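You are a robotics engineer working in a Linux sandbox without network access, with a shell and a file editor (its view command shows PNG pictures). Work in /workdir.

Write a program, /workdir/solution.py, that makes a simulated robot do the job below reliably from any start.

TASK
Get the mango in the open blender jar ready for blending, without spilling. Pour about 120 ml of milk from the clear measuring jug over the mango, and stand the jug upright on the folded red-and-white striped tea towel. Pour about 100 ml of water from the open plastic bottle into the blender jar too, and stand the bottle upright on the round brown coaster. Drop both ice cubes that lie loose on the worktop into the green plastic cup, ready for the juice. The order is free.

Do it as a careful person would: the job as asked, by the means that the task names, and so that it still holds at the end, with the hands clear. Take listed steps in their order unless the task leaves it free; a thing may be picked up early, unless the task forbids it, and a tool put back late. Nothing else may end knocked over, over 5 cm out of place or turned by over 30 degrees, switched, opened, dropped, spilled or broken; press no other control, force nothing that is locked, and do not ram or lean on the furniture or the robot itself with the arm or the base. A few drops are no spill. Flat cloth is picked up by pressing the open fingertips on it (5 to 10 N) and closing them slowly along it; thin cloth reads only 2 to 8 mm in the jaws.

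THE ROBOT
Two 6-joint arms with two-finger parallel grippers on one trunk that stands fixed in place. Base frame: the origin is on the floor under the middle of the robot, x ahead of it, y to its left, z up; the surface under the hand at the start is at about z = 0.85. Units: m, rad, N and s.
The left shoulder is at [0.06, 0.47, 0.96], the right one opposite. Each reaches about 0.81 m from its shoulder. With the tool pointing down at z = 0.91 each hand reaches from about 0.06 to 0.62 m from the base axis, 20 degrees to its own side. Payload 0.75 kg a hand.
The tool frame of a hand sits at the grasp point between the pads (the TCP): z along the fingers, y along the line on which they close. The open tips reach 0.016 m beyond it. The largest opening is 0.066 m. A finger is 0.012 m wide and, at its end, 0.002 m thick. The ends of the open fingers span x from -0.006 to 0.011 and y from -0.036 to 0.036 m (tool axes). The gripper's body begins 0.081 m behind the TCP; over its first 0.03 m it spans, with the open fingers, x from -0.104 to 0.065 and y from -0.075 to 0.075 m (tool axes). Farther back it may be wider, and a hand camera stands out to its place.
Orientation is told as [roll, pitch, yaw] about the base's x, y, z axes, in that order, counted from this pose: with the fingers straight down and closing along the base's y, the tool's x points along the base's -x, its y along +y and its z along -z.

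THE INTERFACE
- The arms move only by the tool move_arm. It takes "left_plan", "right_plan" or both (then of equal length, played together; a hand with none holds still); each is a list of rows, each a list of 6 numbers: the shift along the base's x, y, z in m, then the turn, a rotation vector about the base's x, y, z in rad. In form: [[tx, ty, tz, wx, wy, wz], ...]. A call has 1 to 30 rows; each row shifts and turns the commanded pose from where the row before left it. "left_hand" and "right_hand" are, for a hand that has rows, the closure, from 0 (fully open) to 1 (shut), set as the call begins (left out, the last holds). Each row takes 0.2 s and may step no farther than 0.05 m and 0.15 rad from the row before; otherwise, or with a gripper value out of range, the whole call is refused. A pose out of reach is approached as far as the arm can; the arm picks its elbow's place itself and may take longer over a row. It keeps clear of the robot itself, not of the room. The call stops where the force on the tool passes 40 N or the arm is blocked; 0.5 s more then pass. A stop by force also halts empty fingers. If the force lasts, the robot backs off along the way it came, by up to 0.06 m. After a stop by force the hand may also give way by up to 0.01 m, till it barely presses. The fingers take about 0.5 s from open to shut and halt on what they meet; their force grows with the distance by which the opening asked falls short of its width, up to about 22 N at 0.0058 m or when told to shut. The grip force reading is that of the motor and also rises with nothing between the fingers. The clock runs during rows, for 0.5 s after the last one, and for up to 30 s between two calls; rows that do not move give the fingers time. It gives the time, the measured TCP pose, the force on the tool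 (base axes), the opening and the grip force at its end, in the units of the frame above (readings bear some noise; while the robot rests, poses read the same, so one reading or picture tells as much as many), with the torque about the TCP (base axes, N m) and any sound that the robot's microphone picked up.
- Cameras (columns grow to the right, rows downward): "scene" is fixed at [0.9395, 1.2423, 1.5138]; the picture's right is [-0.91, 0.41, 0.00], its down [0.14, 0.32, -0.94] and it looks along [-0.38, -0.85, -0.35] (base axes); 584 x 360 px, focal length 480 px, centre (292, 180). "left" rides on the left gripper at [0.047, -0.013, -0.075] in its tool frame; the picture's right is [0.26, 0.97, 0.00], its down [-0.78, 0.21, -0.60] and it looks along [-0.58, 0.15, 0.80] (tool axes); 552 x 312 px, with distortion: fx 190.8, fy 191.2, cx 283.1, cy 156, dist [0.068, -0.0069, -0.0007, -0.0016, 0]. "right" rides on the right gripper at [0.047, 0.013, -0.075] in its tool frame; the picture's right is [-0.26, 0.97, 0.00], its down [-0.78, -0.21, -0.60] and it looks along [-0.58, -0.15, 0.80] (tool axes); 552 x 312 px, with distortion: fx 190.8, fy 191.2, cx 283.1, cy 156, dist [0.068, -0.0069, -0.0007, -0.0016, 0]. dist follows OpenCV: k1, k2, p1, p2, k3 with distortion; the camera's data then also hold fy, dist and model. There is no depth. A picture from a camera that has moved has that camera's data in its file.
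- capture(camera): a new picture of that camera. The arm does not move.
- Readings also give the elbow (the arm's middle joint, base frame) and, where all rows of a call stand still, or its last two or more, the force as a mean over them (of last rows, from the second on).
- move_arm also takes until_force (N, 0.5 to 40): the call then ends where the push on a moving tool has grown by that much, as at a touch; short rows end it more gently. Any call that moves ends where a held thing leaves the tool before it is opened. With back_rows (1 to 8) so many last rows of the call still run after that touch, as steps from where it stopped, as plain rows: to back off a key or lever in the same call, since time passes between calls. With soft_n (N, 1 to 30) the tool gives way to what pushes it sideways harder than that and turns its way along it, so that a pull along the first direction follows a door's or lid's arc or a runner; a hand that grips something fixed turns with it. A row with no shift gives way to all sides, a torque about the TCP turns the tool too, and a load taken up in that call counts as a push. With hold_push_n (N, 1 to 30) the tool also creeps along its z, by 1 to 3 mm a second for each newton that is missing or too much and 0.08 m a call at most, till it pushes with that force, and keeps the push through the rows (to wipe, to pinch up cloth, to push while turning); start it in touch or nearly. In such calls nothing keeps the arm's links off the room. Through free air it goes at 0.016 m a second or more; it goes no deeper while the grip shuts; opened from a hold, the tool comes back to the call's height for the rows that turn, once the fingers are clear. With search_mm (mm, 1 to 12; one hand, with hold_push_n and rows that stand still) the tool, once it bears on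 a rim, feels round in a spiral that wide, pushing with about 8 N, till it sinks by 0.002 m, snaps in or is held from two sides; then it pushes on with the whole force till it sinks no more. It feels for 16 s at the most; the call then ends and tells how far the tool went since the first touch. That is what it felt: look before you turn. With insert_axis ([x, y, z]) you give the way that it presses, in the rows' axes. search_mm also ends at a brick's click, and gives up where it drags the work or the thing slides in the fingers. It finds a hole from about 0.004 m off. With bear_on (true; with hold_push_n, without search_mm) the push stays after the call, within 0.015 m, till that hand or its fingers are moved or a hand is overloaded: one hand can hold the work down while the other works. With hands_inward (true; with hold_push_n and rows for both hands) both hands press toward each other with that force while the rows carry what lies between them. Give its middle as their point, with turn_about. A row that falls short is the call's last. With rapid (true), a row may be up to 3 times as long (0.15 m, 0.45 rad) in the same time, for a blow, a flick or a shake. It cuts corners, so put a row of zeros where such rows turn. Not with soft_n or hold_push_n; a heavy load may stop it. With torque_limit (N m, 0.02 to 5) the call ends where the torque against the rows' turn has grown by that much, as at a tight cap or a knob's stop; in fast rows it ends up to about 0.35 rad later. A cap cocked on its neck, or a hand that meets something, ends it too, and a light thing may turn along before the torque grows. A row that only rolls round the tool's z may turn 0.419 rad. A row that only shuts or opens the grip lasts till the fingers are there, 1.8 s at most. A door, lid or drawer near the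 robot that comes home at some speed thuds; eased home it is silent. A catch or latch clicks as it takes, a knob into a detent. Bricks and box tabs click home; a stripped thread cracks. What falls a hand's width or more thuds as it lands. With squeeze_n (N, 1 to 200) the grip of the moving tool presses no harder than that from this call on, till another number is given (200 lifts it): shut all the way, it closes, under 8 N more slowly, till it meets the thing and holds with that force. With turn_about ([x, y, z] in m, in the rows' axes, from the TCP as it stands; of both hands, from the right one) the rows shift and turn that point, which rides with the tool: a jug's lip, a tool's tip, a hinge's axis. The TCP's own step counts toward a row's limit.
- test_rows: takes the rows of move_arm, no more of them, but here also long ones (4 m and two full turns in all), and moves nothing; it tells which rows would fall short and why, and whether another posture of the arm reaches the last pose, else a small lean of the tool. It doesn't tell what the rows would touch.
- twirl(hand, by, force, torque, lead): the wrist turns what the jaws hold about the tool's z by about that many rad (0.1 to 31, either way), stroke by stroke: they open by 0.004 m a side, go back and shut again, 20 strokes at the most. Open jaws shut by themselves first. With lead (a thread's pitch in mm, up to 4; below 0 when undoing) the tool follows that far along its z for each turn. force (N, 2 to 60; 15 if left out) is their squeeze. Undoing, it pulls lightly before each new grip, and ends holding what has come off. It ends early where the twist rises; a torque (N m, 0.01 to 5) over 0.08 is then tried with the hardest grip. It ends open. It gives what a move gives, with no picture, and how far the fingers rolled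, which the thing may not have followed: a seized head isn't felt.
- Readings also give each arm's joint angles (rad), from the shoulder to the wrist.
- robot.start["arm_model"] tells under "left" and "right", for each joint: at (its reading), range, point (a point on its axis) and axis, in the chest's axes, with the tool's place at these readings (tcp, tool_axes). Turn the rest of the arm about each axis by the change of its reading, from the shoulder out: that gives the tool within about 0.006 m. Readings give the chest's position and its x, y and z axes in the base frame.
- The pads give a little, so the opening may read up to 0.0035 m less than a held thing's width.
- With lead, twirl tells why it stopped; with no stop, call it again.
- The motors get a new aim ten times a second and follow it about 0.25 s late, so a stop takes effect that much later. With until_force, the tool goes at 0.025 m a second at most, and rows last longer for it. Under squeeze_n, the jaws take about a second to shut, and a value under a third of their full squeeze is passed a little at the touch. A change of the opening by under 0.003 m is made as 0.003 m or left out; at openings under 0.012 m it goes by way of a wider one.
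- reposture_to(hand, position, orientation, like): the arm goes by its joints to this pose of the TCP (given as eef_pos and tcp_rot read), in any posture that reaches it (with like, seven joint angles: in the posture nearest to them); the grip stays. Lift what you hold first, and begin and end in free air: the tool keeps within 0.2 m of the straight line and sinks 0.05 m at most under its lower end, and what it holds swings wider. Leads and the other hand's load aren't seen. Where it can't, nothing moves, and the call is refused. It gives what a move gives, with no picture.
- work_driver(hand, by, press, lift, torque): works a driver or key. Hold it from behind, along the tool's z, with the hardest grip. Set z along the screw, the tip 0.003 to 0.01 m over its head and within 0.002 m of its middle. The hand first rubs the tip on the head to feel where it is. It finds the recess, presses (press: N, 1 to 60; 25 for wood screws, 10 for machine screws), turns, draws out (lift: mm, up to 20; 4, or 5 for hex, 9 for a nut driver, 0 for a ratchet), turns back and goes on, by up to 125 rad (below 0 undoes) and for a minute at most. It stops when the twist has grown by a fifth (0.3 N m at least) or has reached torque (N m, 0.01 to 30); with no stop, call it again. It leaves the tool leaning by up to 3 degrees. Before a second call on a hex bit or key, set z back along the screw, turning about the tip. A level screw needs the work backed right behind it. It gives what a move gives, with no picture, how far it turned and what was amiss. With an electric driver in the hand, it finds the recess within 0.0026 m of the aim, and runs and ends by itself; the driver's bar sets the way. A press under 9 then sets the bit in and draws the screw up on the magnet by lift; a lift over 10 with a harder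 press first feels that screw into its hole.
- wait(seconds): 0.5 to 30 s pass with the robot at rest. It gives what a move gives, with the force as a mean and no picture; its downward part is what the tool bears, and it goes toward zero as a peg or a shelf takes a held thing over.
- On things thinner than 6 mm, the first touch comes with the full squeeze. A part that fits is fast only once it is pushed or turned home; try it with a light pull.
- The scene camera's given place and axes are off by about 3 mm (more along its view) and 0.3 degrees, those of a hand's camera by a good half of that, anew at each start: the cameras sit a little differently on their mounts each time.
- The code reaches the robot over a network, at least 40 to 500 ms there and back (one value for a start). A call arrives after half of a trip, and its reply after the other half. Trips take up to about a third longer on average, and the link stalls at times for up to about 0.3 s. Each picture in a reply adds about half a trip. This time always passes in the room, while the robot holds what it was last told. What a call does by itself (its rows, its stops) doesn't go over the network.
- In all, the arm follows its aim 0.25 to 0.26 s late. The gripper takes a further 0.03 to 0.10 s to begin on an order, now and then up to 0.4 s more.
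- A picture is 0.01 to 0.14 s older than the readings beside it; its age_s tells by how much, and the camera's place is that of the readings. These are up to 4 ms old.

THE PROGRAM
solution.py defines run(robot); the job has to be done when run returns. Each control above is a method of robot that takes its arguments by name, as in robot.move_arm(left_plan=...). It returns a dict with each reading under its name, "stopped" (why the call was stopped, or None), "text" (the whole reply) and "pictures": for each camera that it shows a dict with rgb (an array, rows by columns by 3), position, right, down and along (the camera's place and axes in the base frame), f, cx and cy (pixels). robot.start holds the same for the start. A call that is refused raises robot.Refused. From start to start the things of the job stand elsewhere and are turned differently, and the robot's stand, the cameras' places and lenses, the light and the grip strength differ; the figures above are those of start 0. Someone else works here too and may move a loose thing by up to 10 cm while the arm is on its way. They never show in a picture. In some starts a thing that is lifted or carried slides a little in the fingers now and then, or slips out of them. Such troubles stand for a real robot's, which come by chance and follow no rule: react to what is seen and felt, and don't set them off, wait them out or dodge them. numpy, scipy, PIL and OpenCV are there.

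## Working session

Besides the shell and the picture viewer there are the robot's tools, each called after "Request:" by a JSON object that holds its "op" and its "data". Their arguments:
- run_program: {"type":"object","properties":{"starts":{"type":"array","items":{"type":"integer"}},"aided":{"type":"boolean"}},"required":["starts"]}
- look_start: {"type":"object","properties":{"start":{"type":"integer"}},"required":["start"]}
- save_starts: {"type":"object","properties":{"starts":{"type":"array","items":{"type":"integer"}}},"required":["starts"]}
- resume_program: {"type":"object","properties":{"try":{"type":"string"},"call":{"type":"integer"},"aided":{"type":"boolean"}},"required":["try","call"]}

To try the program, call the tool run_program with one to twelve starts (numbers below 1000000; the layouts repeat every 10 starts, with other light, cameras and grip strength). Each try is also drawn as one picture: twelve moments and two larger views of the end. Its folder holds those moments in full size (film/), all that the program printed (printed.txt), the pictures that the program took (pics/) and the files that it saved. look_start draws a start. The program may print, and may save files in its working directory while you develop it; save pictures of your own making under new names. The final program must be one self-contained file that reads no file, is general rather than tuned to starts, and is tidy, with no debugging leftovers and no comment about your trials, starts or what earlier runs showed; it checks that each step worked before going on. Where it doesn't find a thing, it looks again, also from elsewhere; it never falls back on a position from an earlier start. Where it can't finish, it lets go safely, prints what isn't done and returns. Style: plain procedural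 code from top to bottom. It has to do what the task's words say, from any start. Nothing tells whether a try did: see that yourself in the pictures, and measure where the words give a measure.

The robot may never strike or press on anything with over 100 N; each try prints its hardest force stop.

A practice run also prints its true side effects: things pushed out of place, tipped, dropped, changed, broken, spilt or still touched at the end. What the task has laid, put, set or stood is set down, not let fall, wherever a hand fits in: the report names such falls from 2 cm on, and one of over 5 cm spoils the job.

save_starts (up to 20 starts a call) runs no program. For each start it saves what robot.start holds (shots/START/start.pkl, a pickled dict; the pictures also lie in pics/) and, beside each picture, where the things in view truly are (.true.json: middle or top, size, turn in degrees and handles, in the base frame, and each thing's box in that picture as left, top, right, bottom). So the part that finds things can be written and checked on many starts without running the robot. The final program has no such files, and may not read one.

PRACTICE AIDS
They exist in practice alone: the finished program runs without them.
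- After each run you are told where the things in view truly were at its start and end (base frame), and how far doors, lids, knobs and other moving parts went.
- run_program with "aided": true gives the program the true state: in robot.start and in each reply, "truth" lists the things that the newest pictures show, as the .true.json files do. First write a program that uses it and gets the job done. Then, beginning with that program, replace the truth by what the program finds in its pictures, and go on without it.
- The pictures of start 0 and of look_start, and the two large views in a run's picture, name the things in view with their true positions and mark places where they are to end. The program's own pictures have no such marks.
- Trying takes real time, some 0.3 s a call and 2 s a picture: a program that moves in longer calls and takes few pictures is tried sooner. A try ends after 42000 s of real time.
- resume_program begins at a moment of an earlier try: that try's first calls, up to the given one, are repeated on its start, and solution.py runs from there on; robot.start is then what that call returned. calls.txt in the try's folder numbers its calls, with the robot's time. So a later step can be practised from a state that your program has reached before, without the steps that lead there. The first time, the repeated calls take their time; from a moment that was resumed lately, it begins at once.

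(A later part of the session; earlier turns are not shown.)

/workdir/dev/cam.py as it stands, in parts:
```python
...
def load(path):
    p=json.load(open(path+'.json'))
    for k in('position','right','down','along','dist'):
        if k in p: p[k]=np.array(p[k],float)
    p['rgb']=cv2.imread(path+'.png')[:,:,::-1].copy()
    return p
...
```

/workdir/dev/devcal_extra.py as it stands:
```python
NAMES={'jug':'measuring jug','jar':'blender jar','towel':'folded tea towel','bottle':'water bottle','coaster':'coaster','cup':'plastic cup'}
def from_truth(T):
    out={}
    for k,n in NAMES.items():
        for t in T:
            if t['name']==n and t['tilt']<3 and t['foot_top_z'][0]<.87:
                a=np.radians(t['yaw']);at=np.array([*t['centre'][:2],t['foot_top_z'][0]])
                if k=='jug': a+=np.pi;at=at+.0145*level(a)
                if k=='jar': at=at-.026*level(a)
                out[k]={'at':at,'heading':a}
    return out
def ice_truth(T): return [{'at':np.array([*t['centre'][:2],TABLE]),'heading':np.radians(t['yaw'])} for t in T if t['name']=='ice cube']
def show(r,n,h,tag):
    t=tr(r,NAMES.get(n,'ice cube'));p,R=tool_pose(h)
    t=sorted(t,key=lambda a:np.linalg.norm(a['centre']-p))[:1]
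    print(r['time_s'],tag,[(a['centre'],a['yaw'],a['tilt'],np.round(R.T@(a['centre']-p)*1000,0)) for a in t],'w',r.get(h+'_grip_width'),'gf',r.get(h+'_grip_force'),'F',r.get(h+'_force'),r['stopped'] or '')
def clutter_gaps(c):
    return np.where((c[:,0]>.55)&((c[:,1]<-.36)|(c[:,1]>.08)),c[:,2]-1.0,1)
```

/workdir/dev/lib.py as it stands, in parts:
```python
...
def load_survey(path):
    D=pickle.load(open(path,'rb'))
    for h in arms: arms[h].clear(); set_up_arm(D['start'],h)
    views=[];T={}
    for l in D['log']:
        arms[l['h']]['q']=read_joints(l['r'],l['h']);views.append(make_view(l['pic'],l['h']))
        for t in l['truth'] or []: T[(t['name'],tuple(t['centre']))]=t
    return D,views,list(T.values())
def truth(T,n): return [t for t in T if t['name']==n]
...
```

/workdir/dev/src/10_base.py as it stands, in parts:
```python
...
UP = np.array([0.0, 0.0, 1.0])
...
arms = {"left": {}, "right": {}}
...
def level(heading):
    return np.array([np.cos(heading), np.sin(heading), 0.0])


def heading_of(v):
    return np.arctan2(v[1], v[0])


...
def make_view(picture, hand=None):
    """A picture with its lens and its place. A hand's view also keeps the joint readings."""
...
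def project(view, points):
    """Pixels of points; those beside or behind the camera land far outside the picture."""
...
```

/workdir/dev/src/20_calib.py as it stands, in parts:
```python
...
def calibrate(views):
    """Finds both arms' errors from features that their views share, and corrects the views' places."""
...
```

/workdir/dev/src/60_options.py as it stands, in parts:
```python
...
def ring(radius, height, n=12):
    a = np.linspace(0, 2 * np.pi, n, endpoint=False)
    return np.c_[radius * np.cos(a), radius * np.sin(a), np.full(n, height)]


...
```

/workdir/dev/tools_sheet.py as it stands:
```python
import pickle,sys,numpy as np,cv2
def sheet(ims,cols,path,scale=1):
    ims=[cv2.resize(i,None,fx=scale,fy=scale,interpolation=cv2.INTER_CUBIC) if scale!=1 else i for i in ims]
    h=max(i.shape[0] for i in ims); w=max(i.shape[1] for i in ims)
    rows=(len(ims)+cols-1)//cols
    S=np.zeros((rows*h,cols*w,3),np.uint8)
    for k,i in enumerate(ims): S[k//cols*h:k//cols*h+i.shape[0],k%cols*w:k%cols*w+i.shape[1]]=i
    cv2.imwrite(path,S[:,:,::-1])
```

```bash
cd /workdir/dev; cat > /tmp/a4.py <<'E'
import numpy as np
def vol(prof,lip,t):
    z=np.arange(prof[0][0],prof[-1][0],.0005)+.00025;r=np.interp(z,*np.array(prof).T)
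    t=np.radians(t)  # height of point (x,z): z cos t - x sin t
    H=lip[1]*np.cos(t)-lip[0]*np.sin(t)
    x0=np.clip((z*np.cos(t)-H)/np.sin(t)/r,-1,1)
    return (r*r*(np.arccos(x0)-x0*np.sqrt(1-x0*x0))).sum()*.0005*1e6
B=[[.003,.0305],[.135,.0315],[.165,.0235],[.19,.012],[.213,.0115]]
tb=[84.81,85.81,86.63,88.18,88.68,89.51,90.95,91.64,92.59,94.24,94.85,95.91,97.05,98.07,99.23]
hb=[106.4,107.3,110.4,117.4,120.7,123.8,127.7,130.6,133.7,137.7,139.3,141.4,143.9,145.3,146.5]
for t,h in zip(tb,hb): print(t,h,[round(vol(B,(l,.213),t)) for l in(.0115,.008,.005)])
print([round(vol(B,(.008,.213),t)) for t in(75,78,80,82,84,101,103,105,108)])
J=[[.004,.0485],[.145,.0575]]
for t,h in zip([67.7,70.2,72,73.7,76,78,80,81.9,84,85.9],[149.7,152.6,154.7,157,159.4,161.1,163,164.3,165.7,166.2]): print(t,round((166.1-h)*9.7),[round(vol(J,(l,.145),t)) for l in(.0575,.062,.066,.069)])
E
python3 /tmp/a4.py
```

```text
84.81 106.4 [245, 283, 315]
85.81 107.3 [222, 260, 293]
86.63 110.4 [203, 241, 274]
88.18 117.4 [168, 205, 239]
88.68 120.7 [157, 194, 227]
89.51 123.8 [139, 175, 208]
90.95 127.7 [109, 144, 176]
91.64 130.6 [95, 129, 160]
92.59 133.7 [77, 109, 140]
94.24 137.7 [49, 78, 106]
94.85 139.3 [40, 67, 94]
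95.91 141.4 [27, 50, 75]
97.05 143.9 [18, 36, 57]
98.07 145.3 [13, 27, 45]
99.23 146.5 [8, 19, 34]
[445, 414, 383, 344, 301, 11, 5, 2, 0]
67.7 159 [230, 183, 145, 121]
70.2 131 [186, 141, 107, 85]
72 111 [156, 113, 82, 62]
73.7 88 [129, 89, 61, 44]
76 65 [96, 60, 36, 23]
78 48 [70, 38, 19, 10]
80 30 [46, 20, 7, 2]
81.9 17 [27, 7, 1, 0]
84 4 [11, 0, 0, 0]
85.9 -1 [1, 0, 0, 0]
```

```bash
cd /workdir
cd dev; cat > /tmp/a5.py <<'E'
exec(open('/workdir/dev/lib.py').read())
for s in range(10):
    D,views,T=load_survey(f'/workdir/runs/004_start{s}/cal.pkl')
    from collections import Counter
    print(s,len(views),[k for k,n in Counter(t['name'] for t in T).items() if n>1])
    if s==3:
        sheet([views[i]['rgb'] for i in (0,2,4,6,8,10,12,14)]+[np.asarray(D['start']['pictures']['scene']['rgb'])[:312,:552]],3,'/workdir/tmp/a.png');print([v['hand'] for v in views])
print(sorted(set(t['name'] for t in T)))
E
python3 /tmp/a5.py
```

```text
0 18 ['ice cube', 'drinking glass', 'mango', 'mango piece']
1 18 ['drinking glass', 'mango', 'mango piece', 'ice cube']
2 18 ['drinking glass', 'mango', 'ice cube', 'mango piece']
3 18 ['drinking glass', 'mango', 'mango piece', 'ice cube']
['left', 'right', 'left', 'left', 'left', 'left', 'left', 'left', 'left', 'left', 'right', 'right', 'right', 'right', 'right', 'right', 'right', 'right']
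4 18 ['ice cube', 'drinking glass', 'mango', 'mango piece']
5 18 ['ice cube', 'drinking glass', 'mango', 'mango piece']
6 18 ['ice cube', 'drinking glass', 'mango', 'mango piece']
7 18 ['ice cube', 'drinking glass', 'mango', 'mango piece']
8 18 ['drinking glass', 'mango piece', 'mango', 'ice cube']
9 18 ['ice cube', 'drinking glass', 'mango', 'mango piece']
['blender jar', 'blender speed dial', 'coaster', 'drinking glass', 'drive coupling', 'folded tea towel', 'green tray', 'ice cube', 'mango', 'mango piece', 'measuring jug', 'plastic cup', 'pulse button', 'spoon', 'tea strainer', 'water bottle']
```

View /workdir/tmp/a.png

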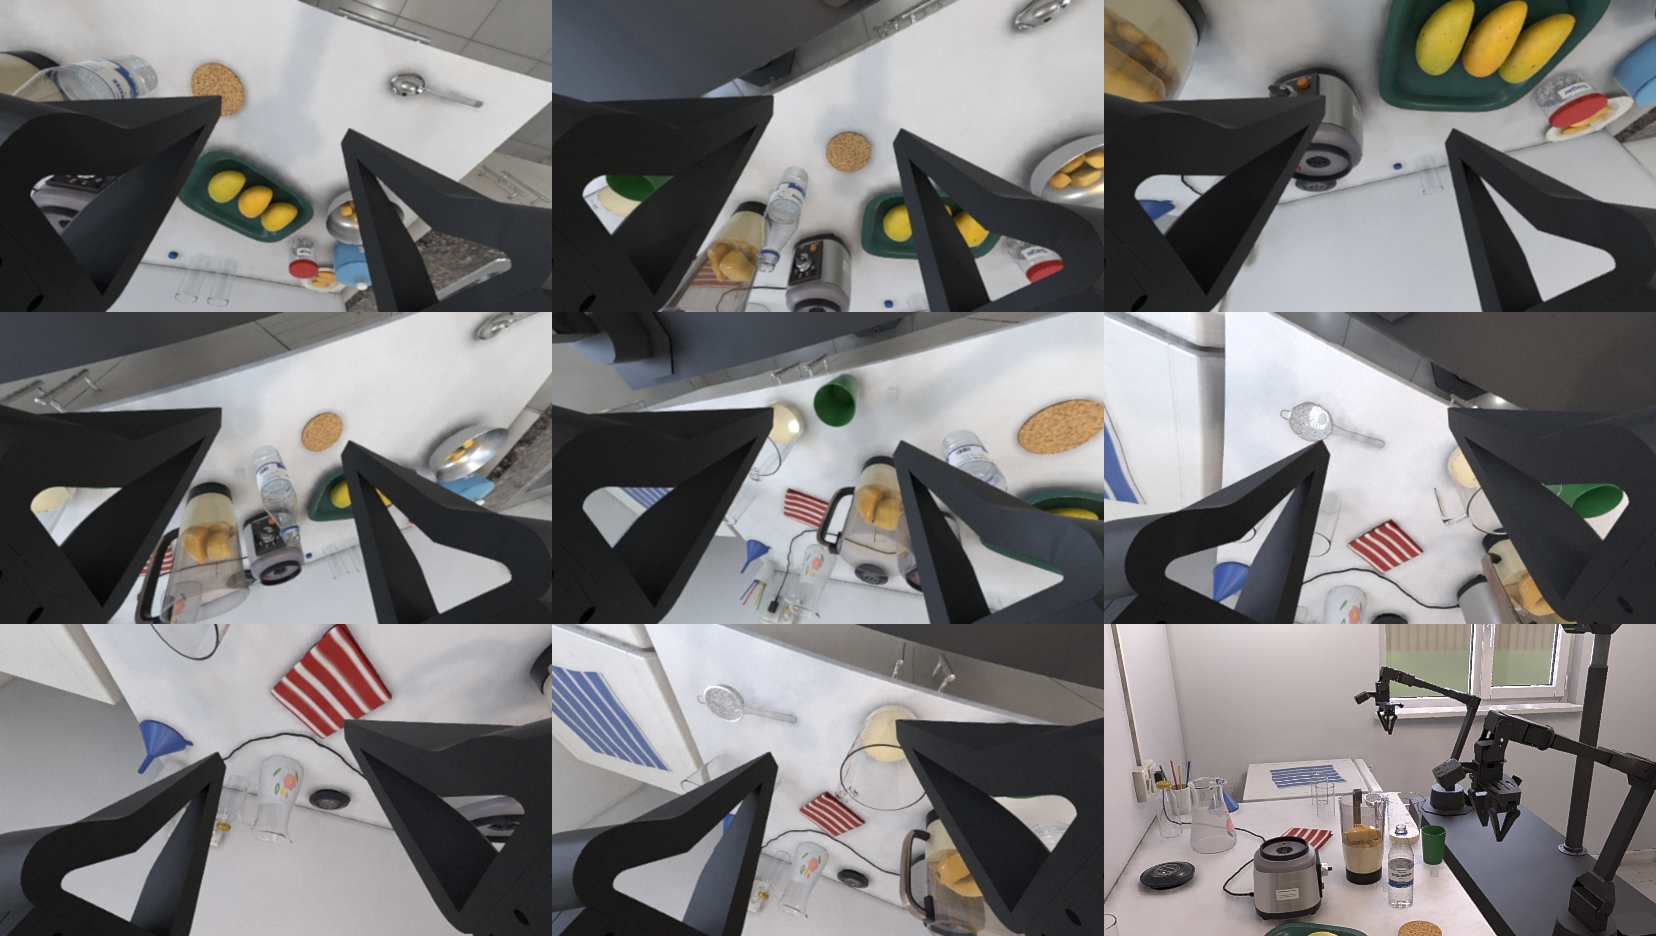

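```bash
cd /workdir/dev; cat > /tmp/a6.py <<'E'
exec(open('/workdir/dev/lib.py').read())
L=pickle.load(open(f'/workdir/runs/015_start7/log.pkl','rb'))
L5=pickle.load(open(f'/workdir/runs/005_start7/log.pkl','rb'));print(len(L5),[ (v['hand'],np.round(v['t'],2).tolist()) for v in L5])
sheet([L[i]['rgb'] for i in (0,1,25,28,29,33,55,59,60)]+[v['rgb'][:312,:552] for v in L5[:3]],3,'/workdir/tmp/a.png')
E
python3 /tmp/a6.py
```

```text
15 [('right', [0.21, -0.36, 1.12]), ('right', [0.2, -0.37, 1.0]), ('right', [0.2, -0.36, 0.95]), ('right', [0.29, -0.42, 0.98]), ('right', [0.19, -0.3, 1.03]), ('right', [0.27, -0.31, 1.16]), ('right', [0.27, -0.23, 1.2]), ('right', [0.34, -0.24, 1.22]), ('right', [0.26, -0.46, 1.23]), ('left', [0.2, 0.33, 1.15]), ('left', [0.19, 0.34, 1.05]), ('left', [0.19, 0.34, 0.98]), ('left', [0.31, 0.37, 1.0]), ('left', [0.28, 0.32, 1.2]), ('left', [0.46, 0.25, 1.2])]
```

View /workdir/tmp/a.png

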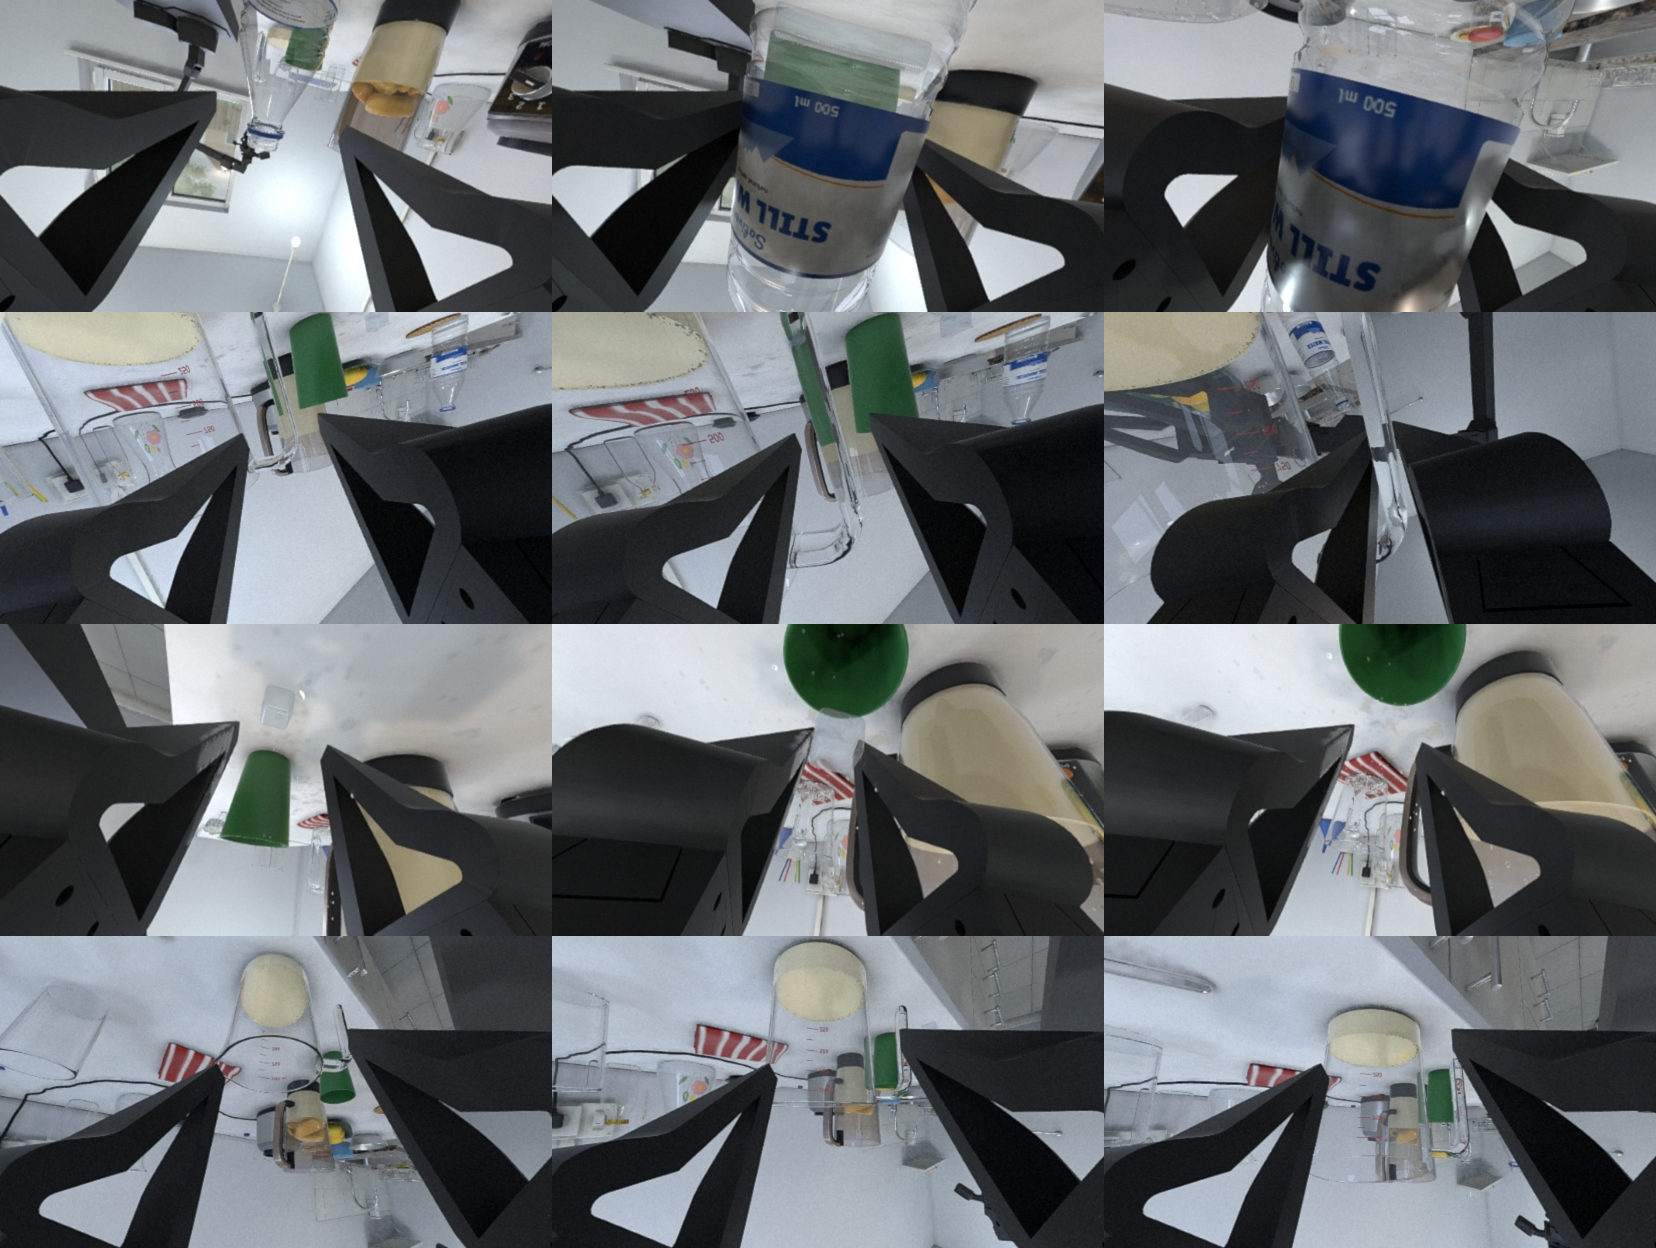

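```bash
cd /workdir/dev; cat t_cal.py | head -40; cat > cache.py <<'E'
exec(open('/workdir/dev/lib.py').read())
exec(open('/workdir/dev/devcal_extra.py').read())
out={}
for s in range(10):
    D,views,T=load_survey(f'/workdir/runs/004_start{s}/cal.pkl')
    c=np.array(truth(T,'coaster')[0]['centre'])
    def known_heights(views,points,seen): return np.where((np.linalg.norm(points[:,:2]-c[:2],axis=1)<.05)&(abs(points[:,2]-.856)<.03),.856,np.nan)
    t0=time.time();calibrate(views);print(s,time.time()-t0)
    out[s]=dict(views=views,T=T,arms={h:dict(arms[h]) for h in arms},scene=make_view(D['start']['pictures']['scene']))
pickle.dump(out,open('/workdir/dev/surveys.pkl','wb'))
for s in range(10):
    print(s,[(t['name'][:8],t['centre'][:2],t['foot_top_z'][1]) for t in out[s]['T'] if t['name'] in('drinking glass','tea strainer','spoon','green tray','drive coupling') and t['centre'][0]<.85])
print([t for t in out[0]['T'] if t['name'] in ('green tray','tea strainer','drinking glass')])
E
python3 cache.py
```

```text
from lib import *
import lib
lib.known_heights=lambda v,p,s: np.full(len(p),np.nan)
for s in range(10):
    D,V,T=load_survey(f'../runs/004_start{s}/cal.pkl');t0=time.time()
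    P,seen,miss=calibrate(V)
    hs=np.array([SIDE[v['hand']] for v in V])[seen[:,0].astype(int)];ids=seen[:,1].astype(int)
    cross=len(set(ids[hs>0])&set(ids[hs<0]))
    c=np.array(truth(T,'coaster')[0]['centre']);k=(np.linalg.norm(P[:,:2]-c[:2],axis=1)<.045)&(abs(P[:,2]-.856)<.02)
    w=np.array(truth(T,'folded tea towel')[0]['centre']);k2=(np.linalg.norm(P[:,:2]-w[:2],axis=1)<.1)&(abs(P[:,2]-.86)<.02)
    print(s,round(time.time()-t0,1),len(P),len(seen),'cross',cross,'miss %.2f'%(np.median(miss)*190),'coaster',k.sum(),np.median(P[k,2]).round(4),'towel',k2.sum(),np.median(P[k2,2]).round(4))
    for h in arms:
        e=arms[h]['error'];q=V[0 if h=='left' else 1]['q'];print('    ',h,np.degrees(e[:6]).round(2),(e[6:9]*1000).round(1),np.degrees(e[9:]).round(2),'tcp',((forward(h,q+e[:6])[0]-forward(h,q)[0])*1000).round(1))
0 2.0228023529052734
1 1.874694585800171
2 2.016411542892456
3 1.9373109340667725
4 1.8380157947540283
5 1.776247262954712
6 1.9631342887878418
7 2.2170798778533936
8 2.00508975982666
9 1.9582388401031494Traceback (most recent call last):
  File "/workdir/dev/cache.py", line 12, in <module>
    print(s,[(t['name'][:8],t['centre'][:2],t['foot_top_z'][1]) for t in out[s]['T'] if t['name'] in('drinking glass','tea strainer','spoon','green tray','drive coupling') and t['centre'][0]<.85])
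                                            ~^^^^^^^^^^^^^^
KeyError: 'foot_top_z'
```

```bash
cd /workdir/dev; cat > /tmp/a7.py <<'E'
exec(open('/workdir/dev/lib.py').read())
exec(open('/workdir/dev/devcal_extra.py').read())
S=pickle.load(open('/workdir/dev/surveys.pkl','rb'))
for s in range(10):
    print(s,[(t['name'][:5],*np.round(t['centre'][:2],2).tolist()) for t in S[s]['T'] if t['name'] in('drinking glass','tea strainer','spoon','green tray') and t['centre'][0]<.85])
print([{k:t[k] for k in t if k in('name','size','foot_top_z')} for t in S[0]['T'] if t['name'] in ('green tray','tea strainer','drinking glass','spoon')])
def tones(view):
    rgb=np.log(cv2.GaussianBlur(view['rgb'].astype(np.float32),(0,0),.6)+4)
    g=rgb[...,1];lo,hi=np.percentile(g,[60,92]);white=np.median(rgb[(g>=lo)&(g<=hi)],axis=0)
    r=rgb-white
    return np.stack([r[...,0]-r[...,1],r[...,2]-r[...,1],r[...,1]],-1)
def samp(v,P):
    u=project(v,P);ok=(u[:,0]>1)&(u[:,0]<550)&(u[:,1]>1)&(u[:,1]<310);u=u[ok].round().astype(int)
    ok=~ndimage.binary_dilation(arms[v['hand']]['fingers'],iterations=4)[u[:,1],u[:,0]]
    return v['tones'][u[ok,1],u[ok,0]]
rng=np.random.default_rng(0)
def disc(r,z,n=60): a=rng.uniform(0,7,n);q=r*np.sqrt(rng.uniform(0,1,n));return np.c_[q*np.cos(a),q*np.sin(a),np.full(n,z)]
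R={}
for s in range(10):
    arms.update(S[s]['arms']);th=from_truth(S[s]['T']);ice=ice_truth(S[s]['T'])
    for v in S[s]['views']:
        v['tones']=tones(v)
        near=lambda n,r,z0,z1:th[n]['at']+np.array([r*level(heading_of(v['t']-th[n]['at'])+a)+z*UP for a in np.linspace(-.8,.8,8) for z in np.linspace(z0,z1,5)])
        for n,P in dict(coaster=th['coaster']['at']+disc(.04,.006),towel=th['towel']['at']+disc(.06,.015),cup=th['cup']['at']+disc(.02,.07),milk=th['jug']['at']+disc(.035,.018),
             base=near('jar',.049,.008,.025),beige=near('jar',.05,.045,.095),label=near('bottle',.032,.06,.068),ice=ice[0]['at']+disc(.005,.012),table=ice[0]['at']+ring(.035,0,30)).items():
            x=samp(v,P)
            if len(x)>20:R.setdefault(n,[]).append((s,*np.median(x if n!='towel' else x[x[:,0]>=np.median(x[:,0])],axis=0)))
import matplotlib;matplotlib.use('Agg');import matplotlib.pyplot as plt
f,ax=plt.subplots(1,2,figsize=(15,7))
for n,x in R.items():
    x=np.array(x);ax[0].plot(x[:,1],x[:,2],'.',label=n);ax[1].plot(x[:,3],x[:,2],'.')
ax[0].legend();ax[0].grid();ax[1].grid();plt.tight_layout();plt.savefig('/workdir/tmp/a.png',dpi=90)
E
python3 /tmp/a7.py
```

```text
0 [('tea s', 0.35, -0.4), ('drink', 0.55, -0.5), ('drink', 0.54, -0.37), ('spoon', 0.29, 0.8)]
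1 [('tea s', 0.35, -0.45), ('drink', 0.54, -0.42), ('drink', 0.55, -0.55), ('spoon', 0.29, 0.75), ('green', 0.68, 0.46)]
2 [('tea s', 0.35, -0.5), ('drink', 0.54, -0.47), ('spoon', 0.29, 0.7), ('drink', 0.55, -0.6), ('green', 0.68, 0.41)]
3 [('tea s', 0.35, -0.45), ('drink', 0.54, -0.42), ('drink', 0.55, -0.55), ('spoon', 0.29, 0.75), ('green', 0.68, 0.46)]
4 [('tea s', 0.4, -0.5), ('spoon', 0.34, 0.7), ('drink', 0.59, -0.47), ('drink', 0.6, -0.6), ('green', 0.73, 0.41)]
5 [('tea s', 0.35, -0.5), ('drink', 0.54, -0.47), ('spoon', 0.29, 0.7), ('drink', 0.55, -0.6), ('green', 0.68, 0.41)]
6 [('tea s', 0.4, -0.45), ('drink', 0.59, -0.42), ('spoon', 0.34, 0.75), ('drink', 0.6, -0.55)]
7 [('tea s', 0.4, -0.45), ('spoon', 0.34, 0.75), ('drink', 0.59, -0.42), ('drink', 0.6, -0.55)]
8 [('tea s', 0.35, -0.55), ('spoon', 0.29, 0.65), ('drink', 0.54, -0.52), ('drink', 0.55, -0.65), ('green', 0.68, 0.36)]
9 [('tea s', 0.35, -0.45), ('drink', 0.54, -0.42), ('drink', 0.55, -0.55), ('spoon', 0.29, 0.75), ('green', 0.68, 0.46)]
[{'name': 'tea strainer', 'size': [0.184, 0.065, 0.047], 'foot_top_z': [0.85, 0.897]}, {'name': 'drinking glass', 'size': [0.068, 0.066, 0.125], 'foot_top_z': [0.85, 0.975]}, {'name': 'drinking glass', 'size': [0.068, 0.066, 0.125], 'foot_top_z': [0.85, 0.975]}, {'name': 'spoon', 'size': [0.189, 0.039, 0.018], 'foot_top_z': [0.85, 0.868]}]Traceback (most recent call last):
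  File "/tmp/a7.py", line 28, in <module>
    import matplotlib;matplotlib.use('Agg');import matplotlib.pyplot as plt
    ^^^^^^^^^^^^^^^^^
ModuleNotFoundError: No module named 'matplotlib'
```

View /workdir/tmp/a.png

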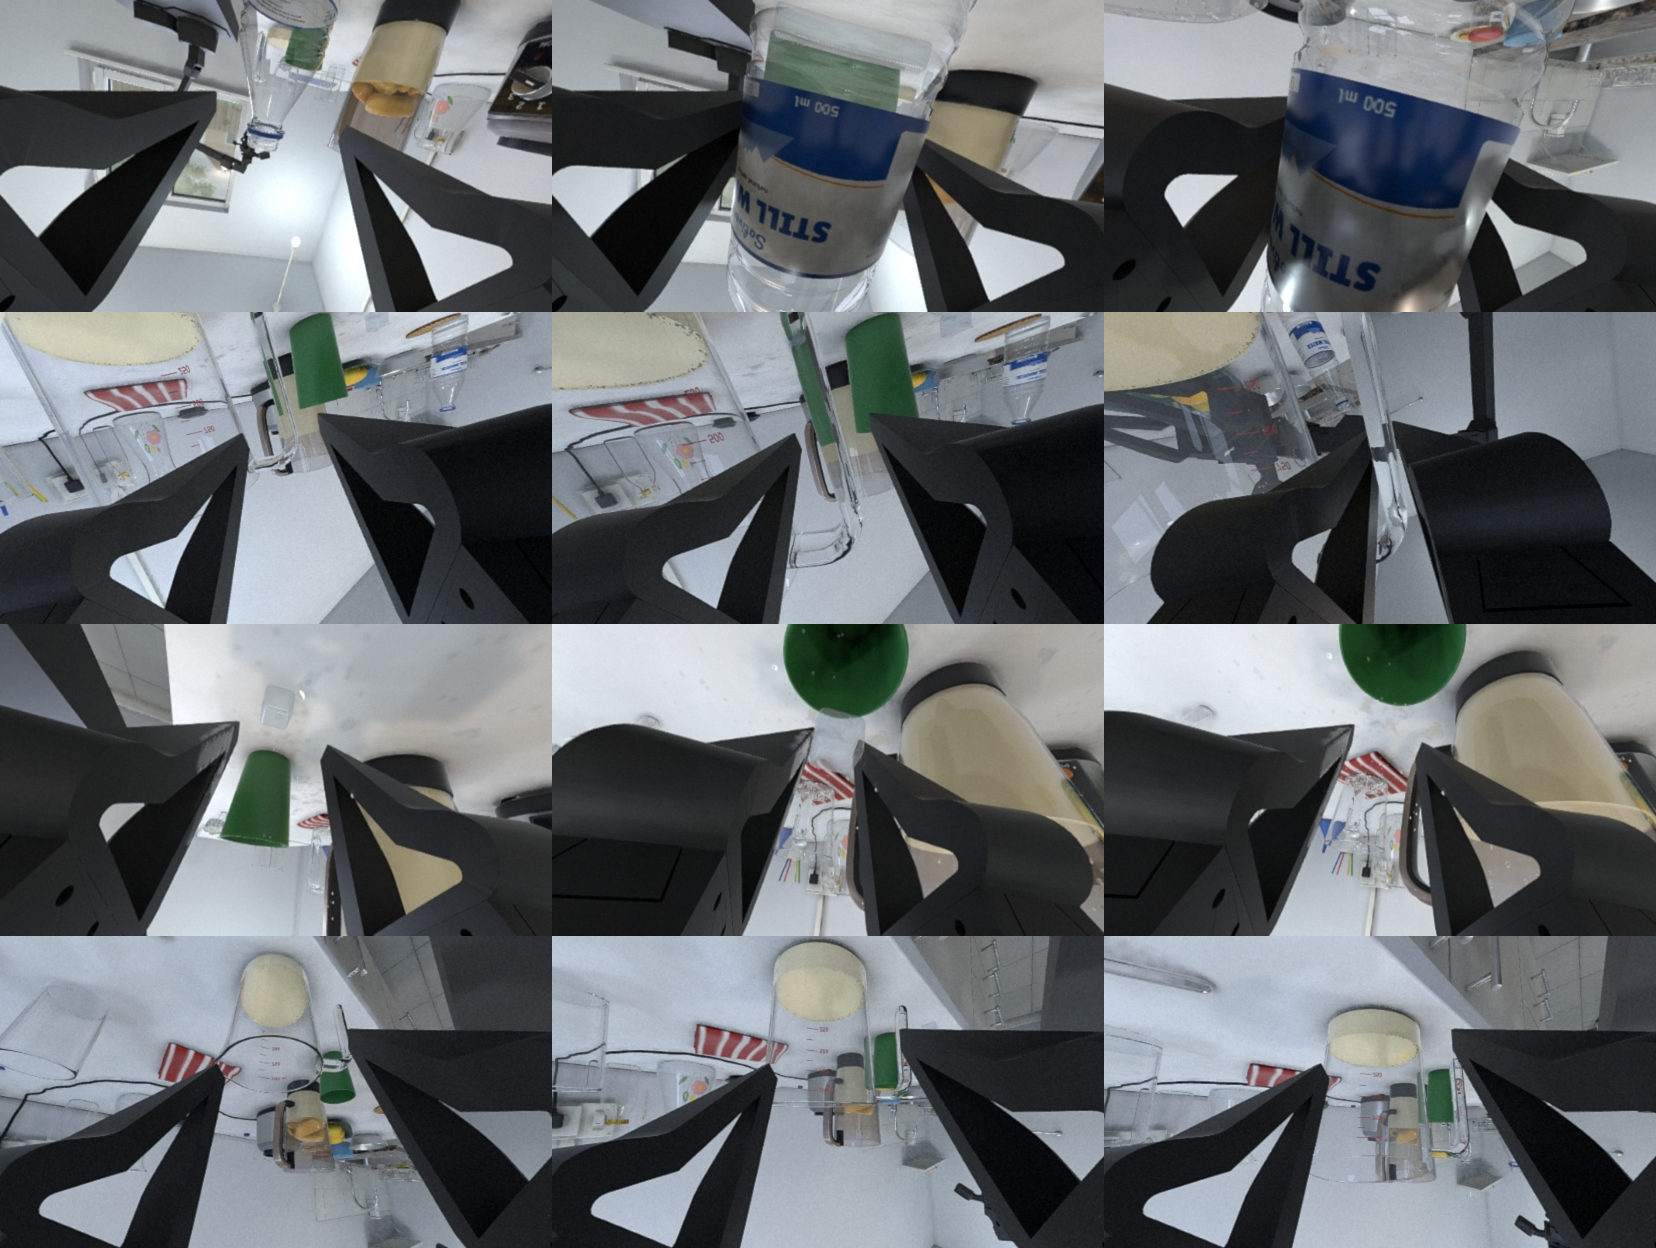

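```bash
cd /workdir/dev; sed -i '/^import matplotlib/,$d' /tmp/a7.py; sed -i '/^for s in range(10):$/{N;/print(s,/d}' /tmp/a7.py; cat >> /tmp/a7.py <<'E'
for n,x in R.items():
    x=np.array(x);print(n,len(x),*[c+str(np.percentile(x[:,k],[5,20,50,80,95]).round(2)) for c,k in(('r',1),('b',2),('l',3))])
E
python3 /tmp/a7.py | tail -9
```

```text
coaster 86 r[0.   0.21 0.24 0.25 0.26] b[-0.39 -0.38 -0.37 -0.35 -0.01] l[-0.43 -0.37 -0.31 -0.24 -0.19]
base 116 r[-0.04 -0.02 -0.    0.01  0.03] b[-0.03 -0.01  0.01  0.03  0.05] l[-1.74 -1.67 -1.53 -1.23 -0.56]
towel 119 r[0.22 0.34 0.67 0.88 1.  ] b[-0.19 -0.08 -0.03 -0.02 -0.01] l[-1.31 -1.2  -0.98 -0.72 -0.51]
milk 98 r[0.01 0.04 0.06 0.07 0.08] b[-0.21 -0.2  -0.18 -0.16 -0.15] l[-0.06 -0.01  0.03  0.12  0.16]
beige 116 r[0.04 0.05 0.06 0.07 0.07] b[-0.21 -0.19 -0.16 -0.14 -0.12] l[-0.37 -0.31 -0.27 -0.2  -0.15]
label 94 r[-0.11 -0.05 -0.03 -0.01  0.  ] b[0.   0.02 0.06 0.1  0.2 ] l[-0.55 -0.35 -0.22 -0.13 -0.05]
ice 81 r[-0.56 -0.03 -0.01 -0.01  0.  ] b[-0.43  0.    0.01  0.02  0.03] l[-0.79 -0.1  -0.02  0.03  0.1 ]
cup 83 r[-0.97 -0.88 -0.77 -0.51 -0.45] b[-0.84 -0.8  -0.72 -0.43 -0.4 ] l[-1.9  -1.66 -1.38 -0.81 -0.73]
table 68 r[-0.32 -0.01  0.01  0.02  0.03] b[-0.27 -0.02 -0.01 -0.    0.01] l[-0.59 -0.08  0.07  0.11  0.17]
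```

```bash
cd /workdir/dev; cat > /tmp/a8.py <<'E'
exec(open('/workdir/dev/lib.py').read())
exec(open('/workdir/dev/devcal_extra.py').read())
import warnings;warnings.simplefilter('ignore')
S=pickle.load(open('/workdir/dev/surveys.pkl','rb'))
def tones(view):
    rgb=np.log(cv2.GaussianBlur(view['rgb'].astype(np.float32),(0,0),.6)+4)
    g=rgb[...,1];lo,hi=np.percentile(g,[60,92]);white=np.median(rgb[(g>=lo)&(g<=hi)],axis=0)
    r=rgb-white
    t=np.stack([r[...,0]-r[...,1],r[...,2]-r[...,1],r[...,1]],-1)
    t[ndimage.binary_dilation(arms[view['hand']]['fingers'],iterations=4)]=np.nan
    return t
def sample(view,image,points):
    u=project(view,points).astype(np.float32)
    return cv2.remap(image,u[...,0],u[...,1],cv2.INTER_LINEAR,borderValue=(np.nan,)*4)
rows=[]
for s in (0,1,2,4,5,6,8,9):
    arms.update(S[s]['arms']);ice=ice_truth(S[s]['T'])
    g=np.arange(-.03,.03,.001);P=np.stack([*np.meshgrid(g,g),np.full((60,60),.012)],-1)+ice[s%2]['at']
    row=[]
    for v in S[s]['views']:
        t=sample(v,tones(v),P)
        if np.isfinite(t[20:40,20:40]).all() and np.nanmedian(t[20:40,20:40,2])>-.3:
            d=np.linalg.norm(v['t']-P[30,30]);
            a=np.clip(128+(t[...,2]-np.nanmedian(t[...,2]))*600,0,255);b=np.clip(128+((t[...,1]-t[...,0])-np.nanmedian(t[...,1]-t[...,0]))*1500,0,255)
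            im=np.nan_to_num(np.vstack([a,b])).astype(np.uint8);im=cv2.cvtColor(im,cv2.COLOR_GRAY2RGB);cv2.putText(im,'%.2f'%d,(0,10),0,.35,(255,0,0));row.append((d,im))
    row=[i for d,i in sorted(row,key=lambda a:a[0])][:7];row+=[row[0]*0]*(7-len(row));rows.append(np.hstack(row))
sheet(rows,2,'/workdir/tmp/a.png',1.7)
E
python3 /tmp/a8.py && echo ok
```

```text
ok
```

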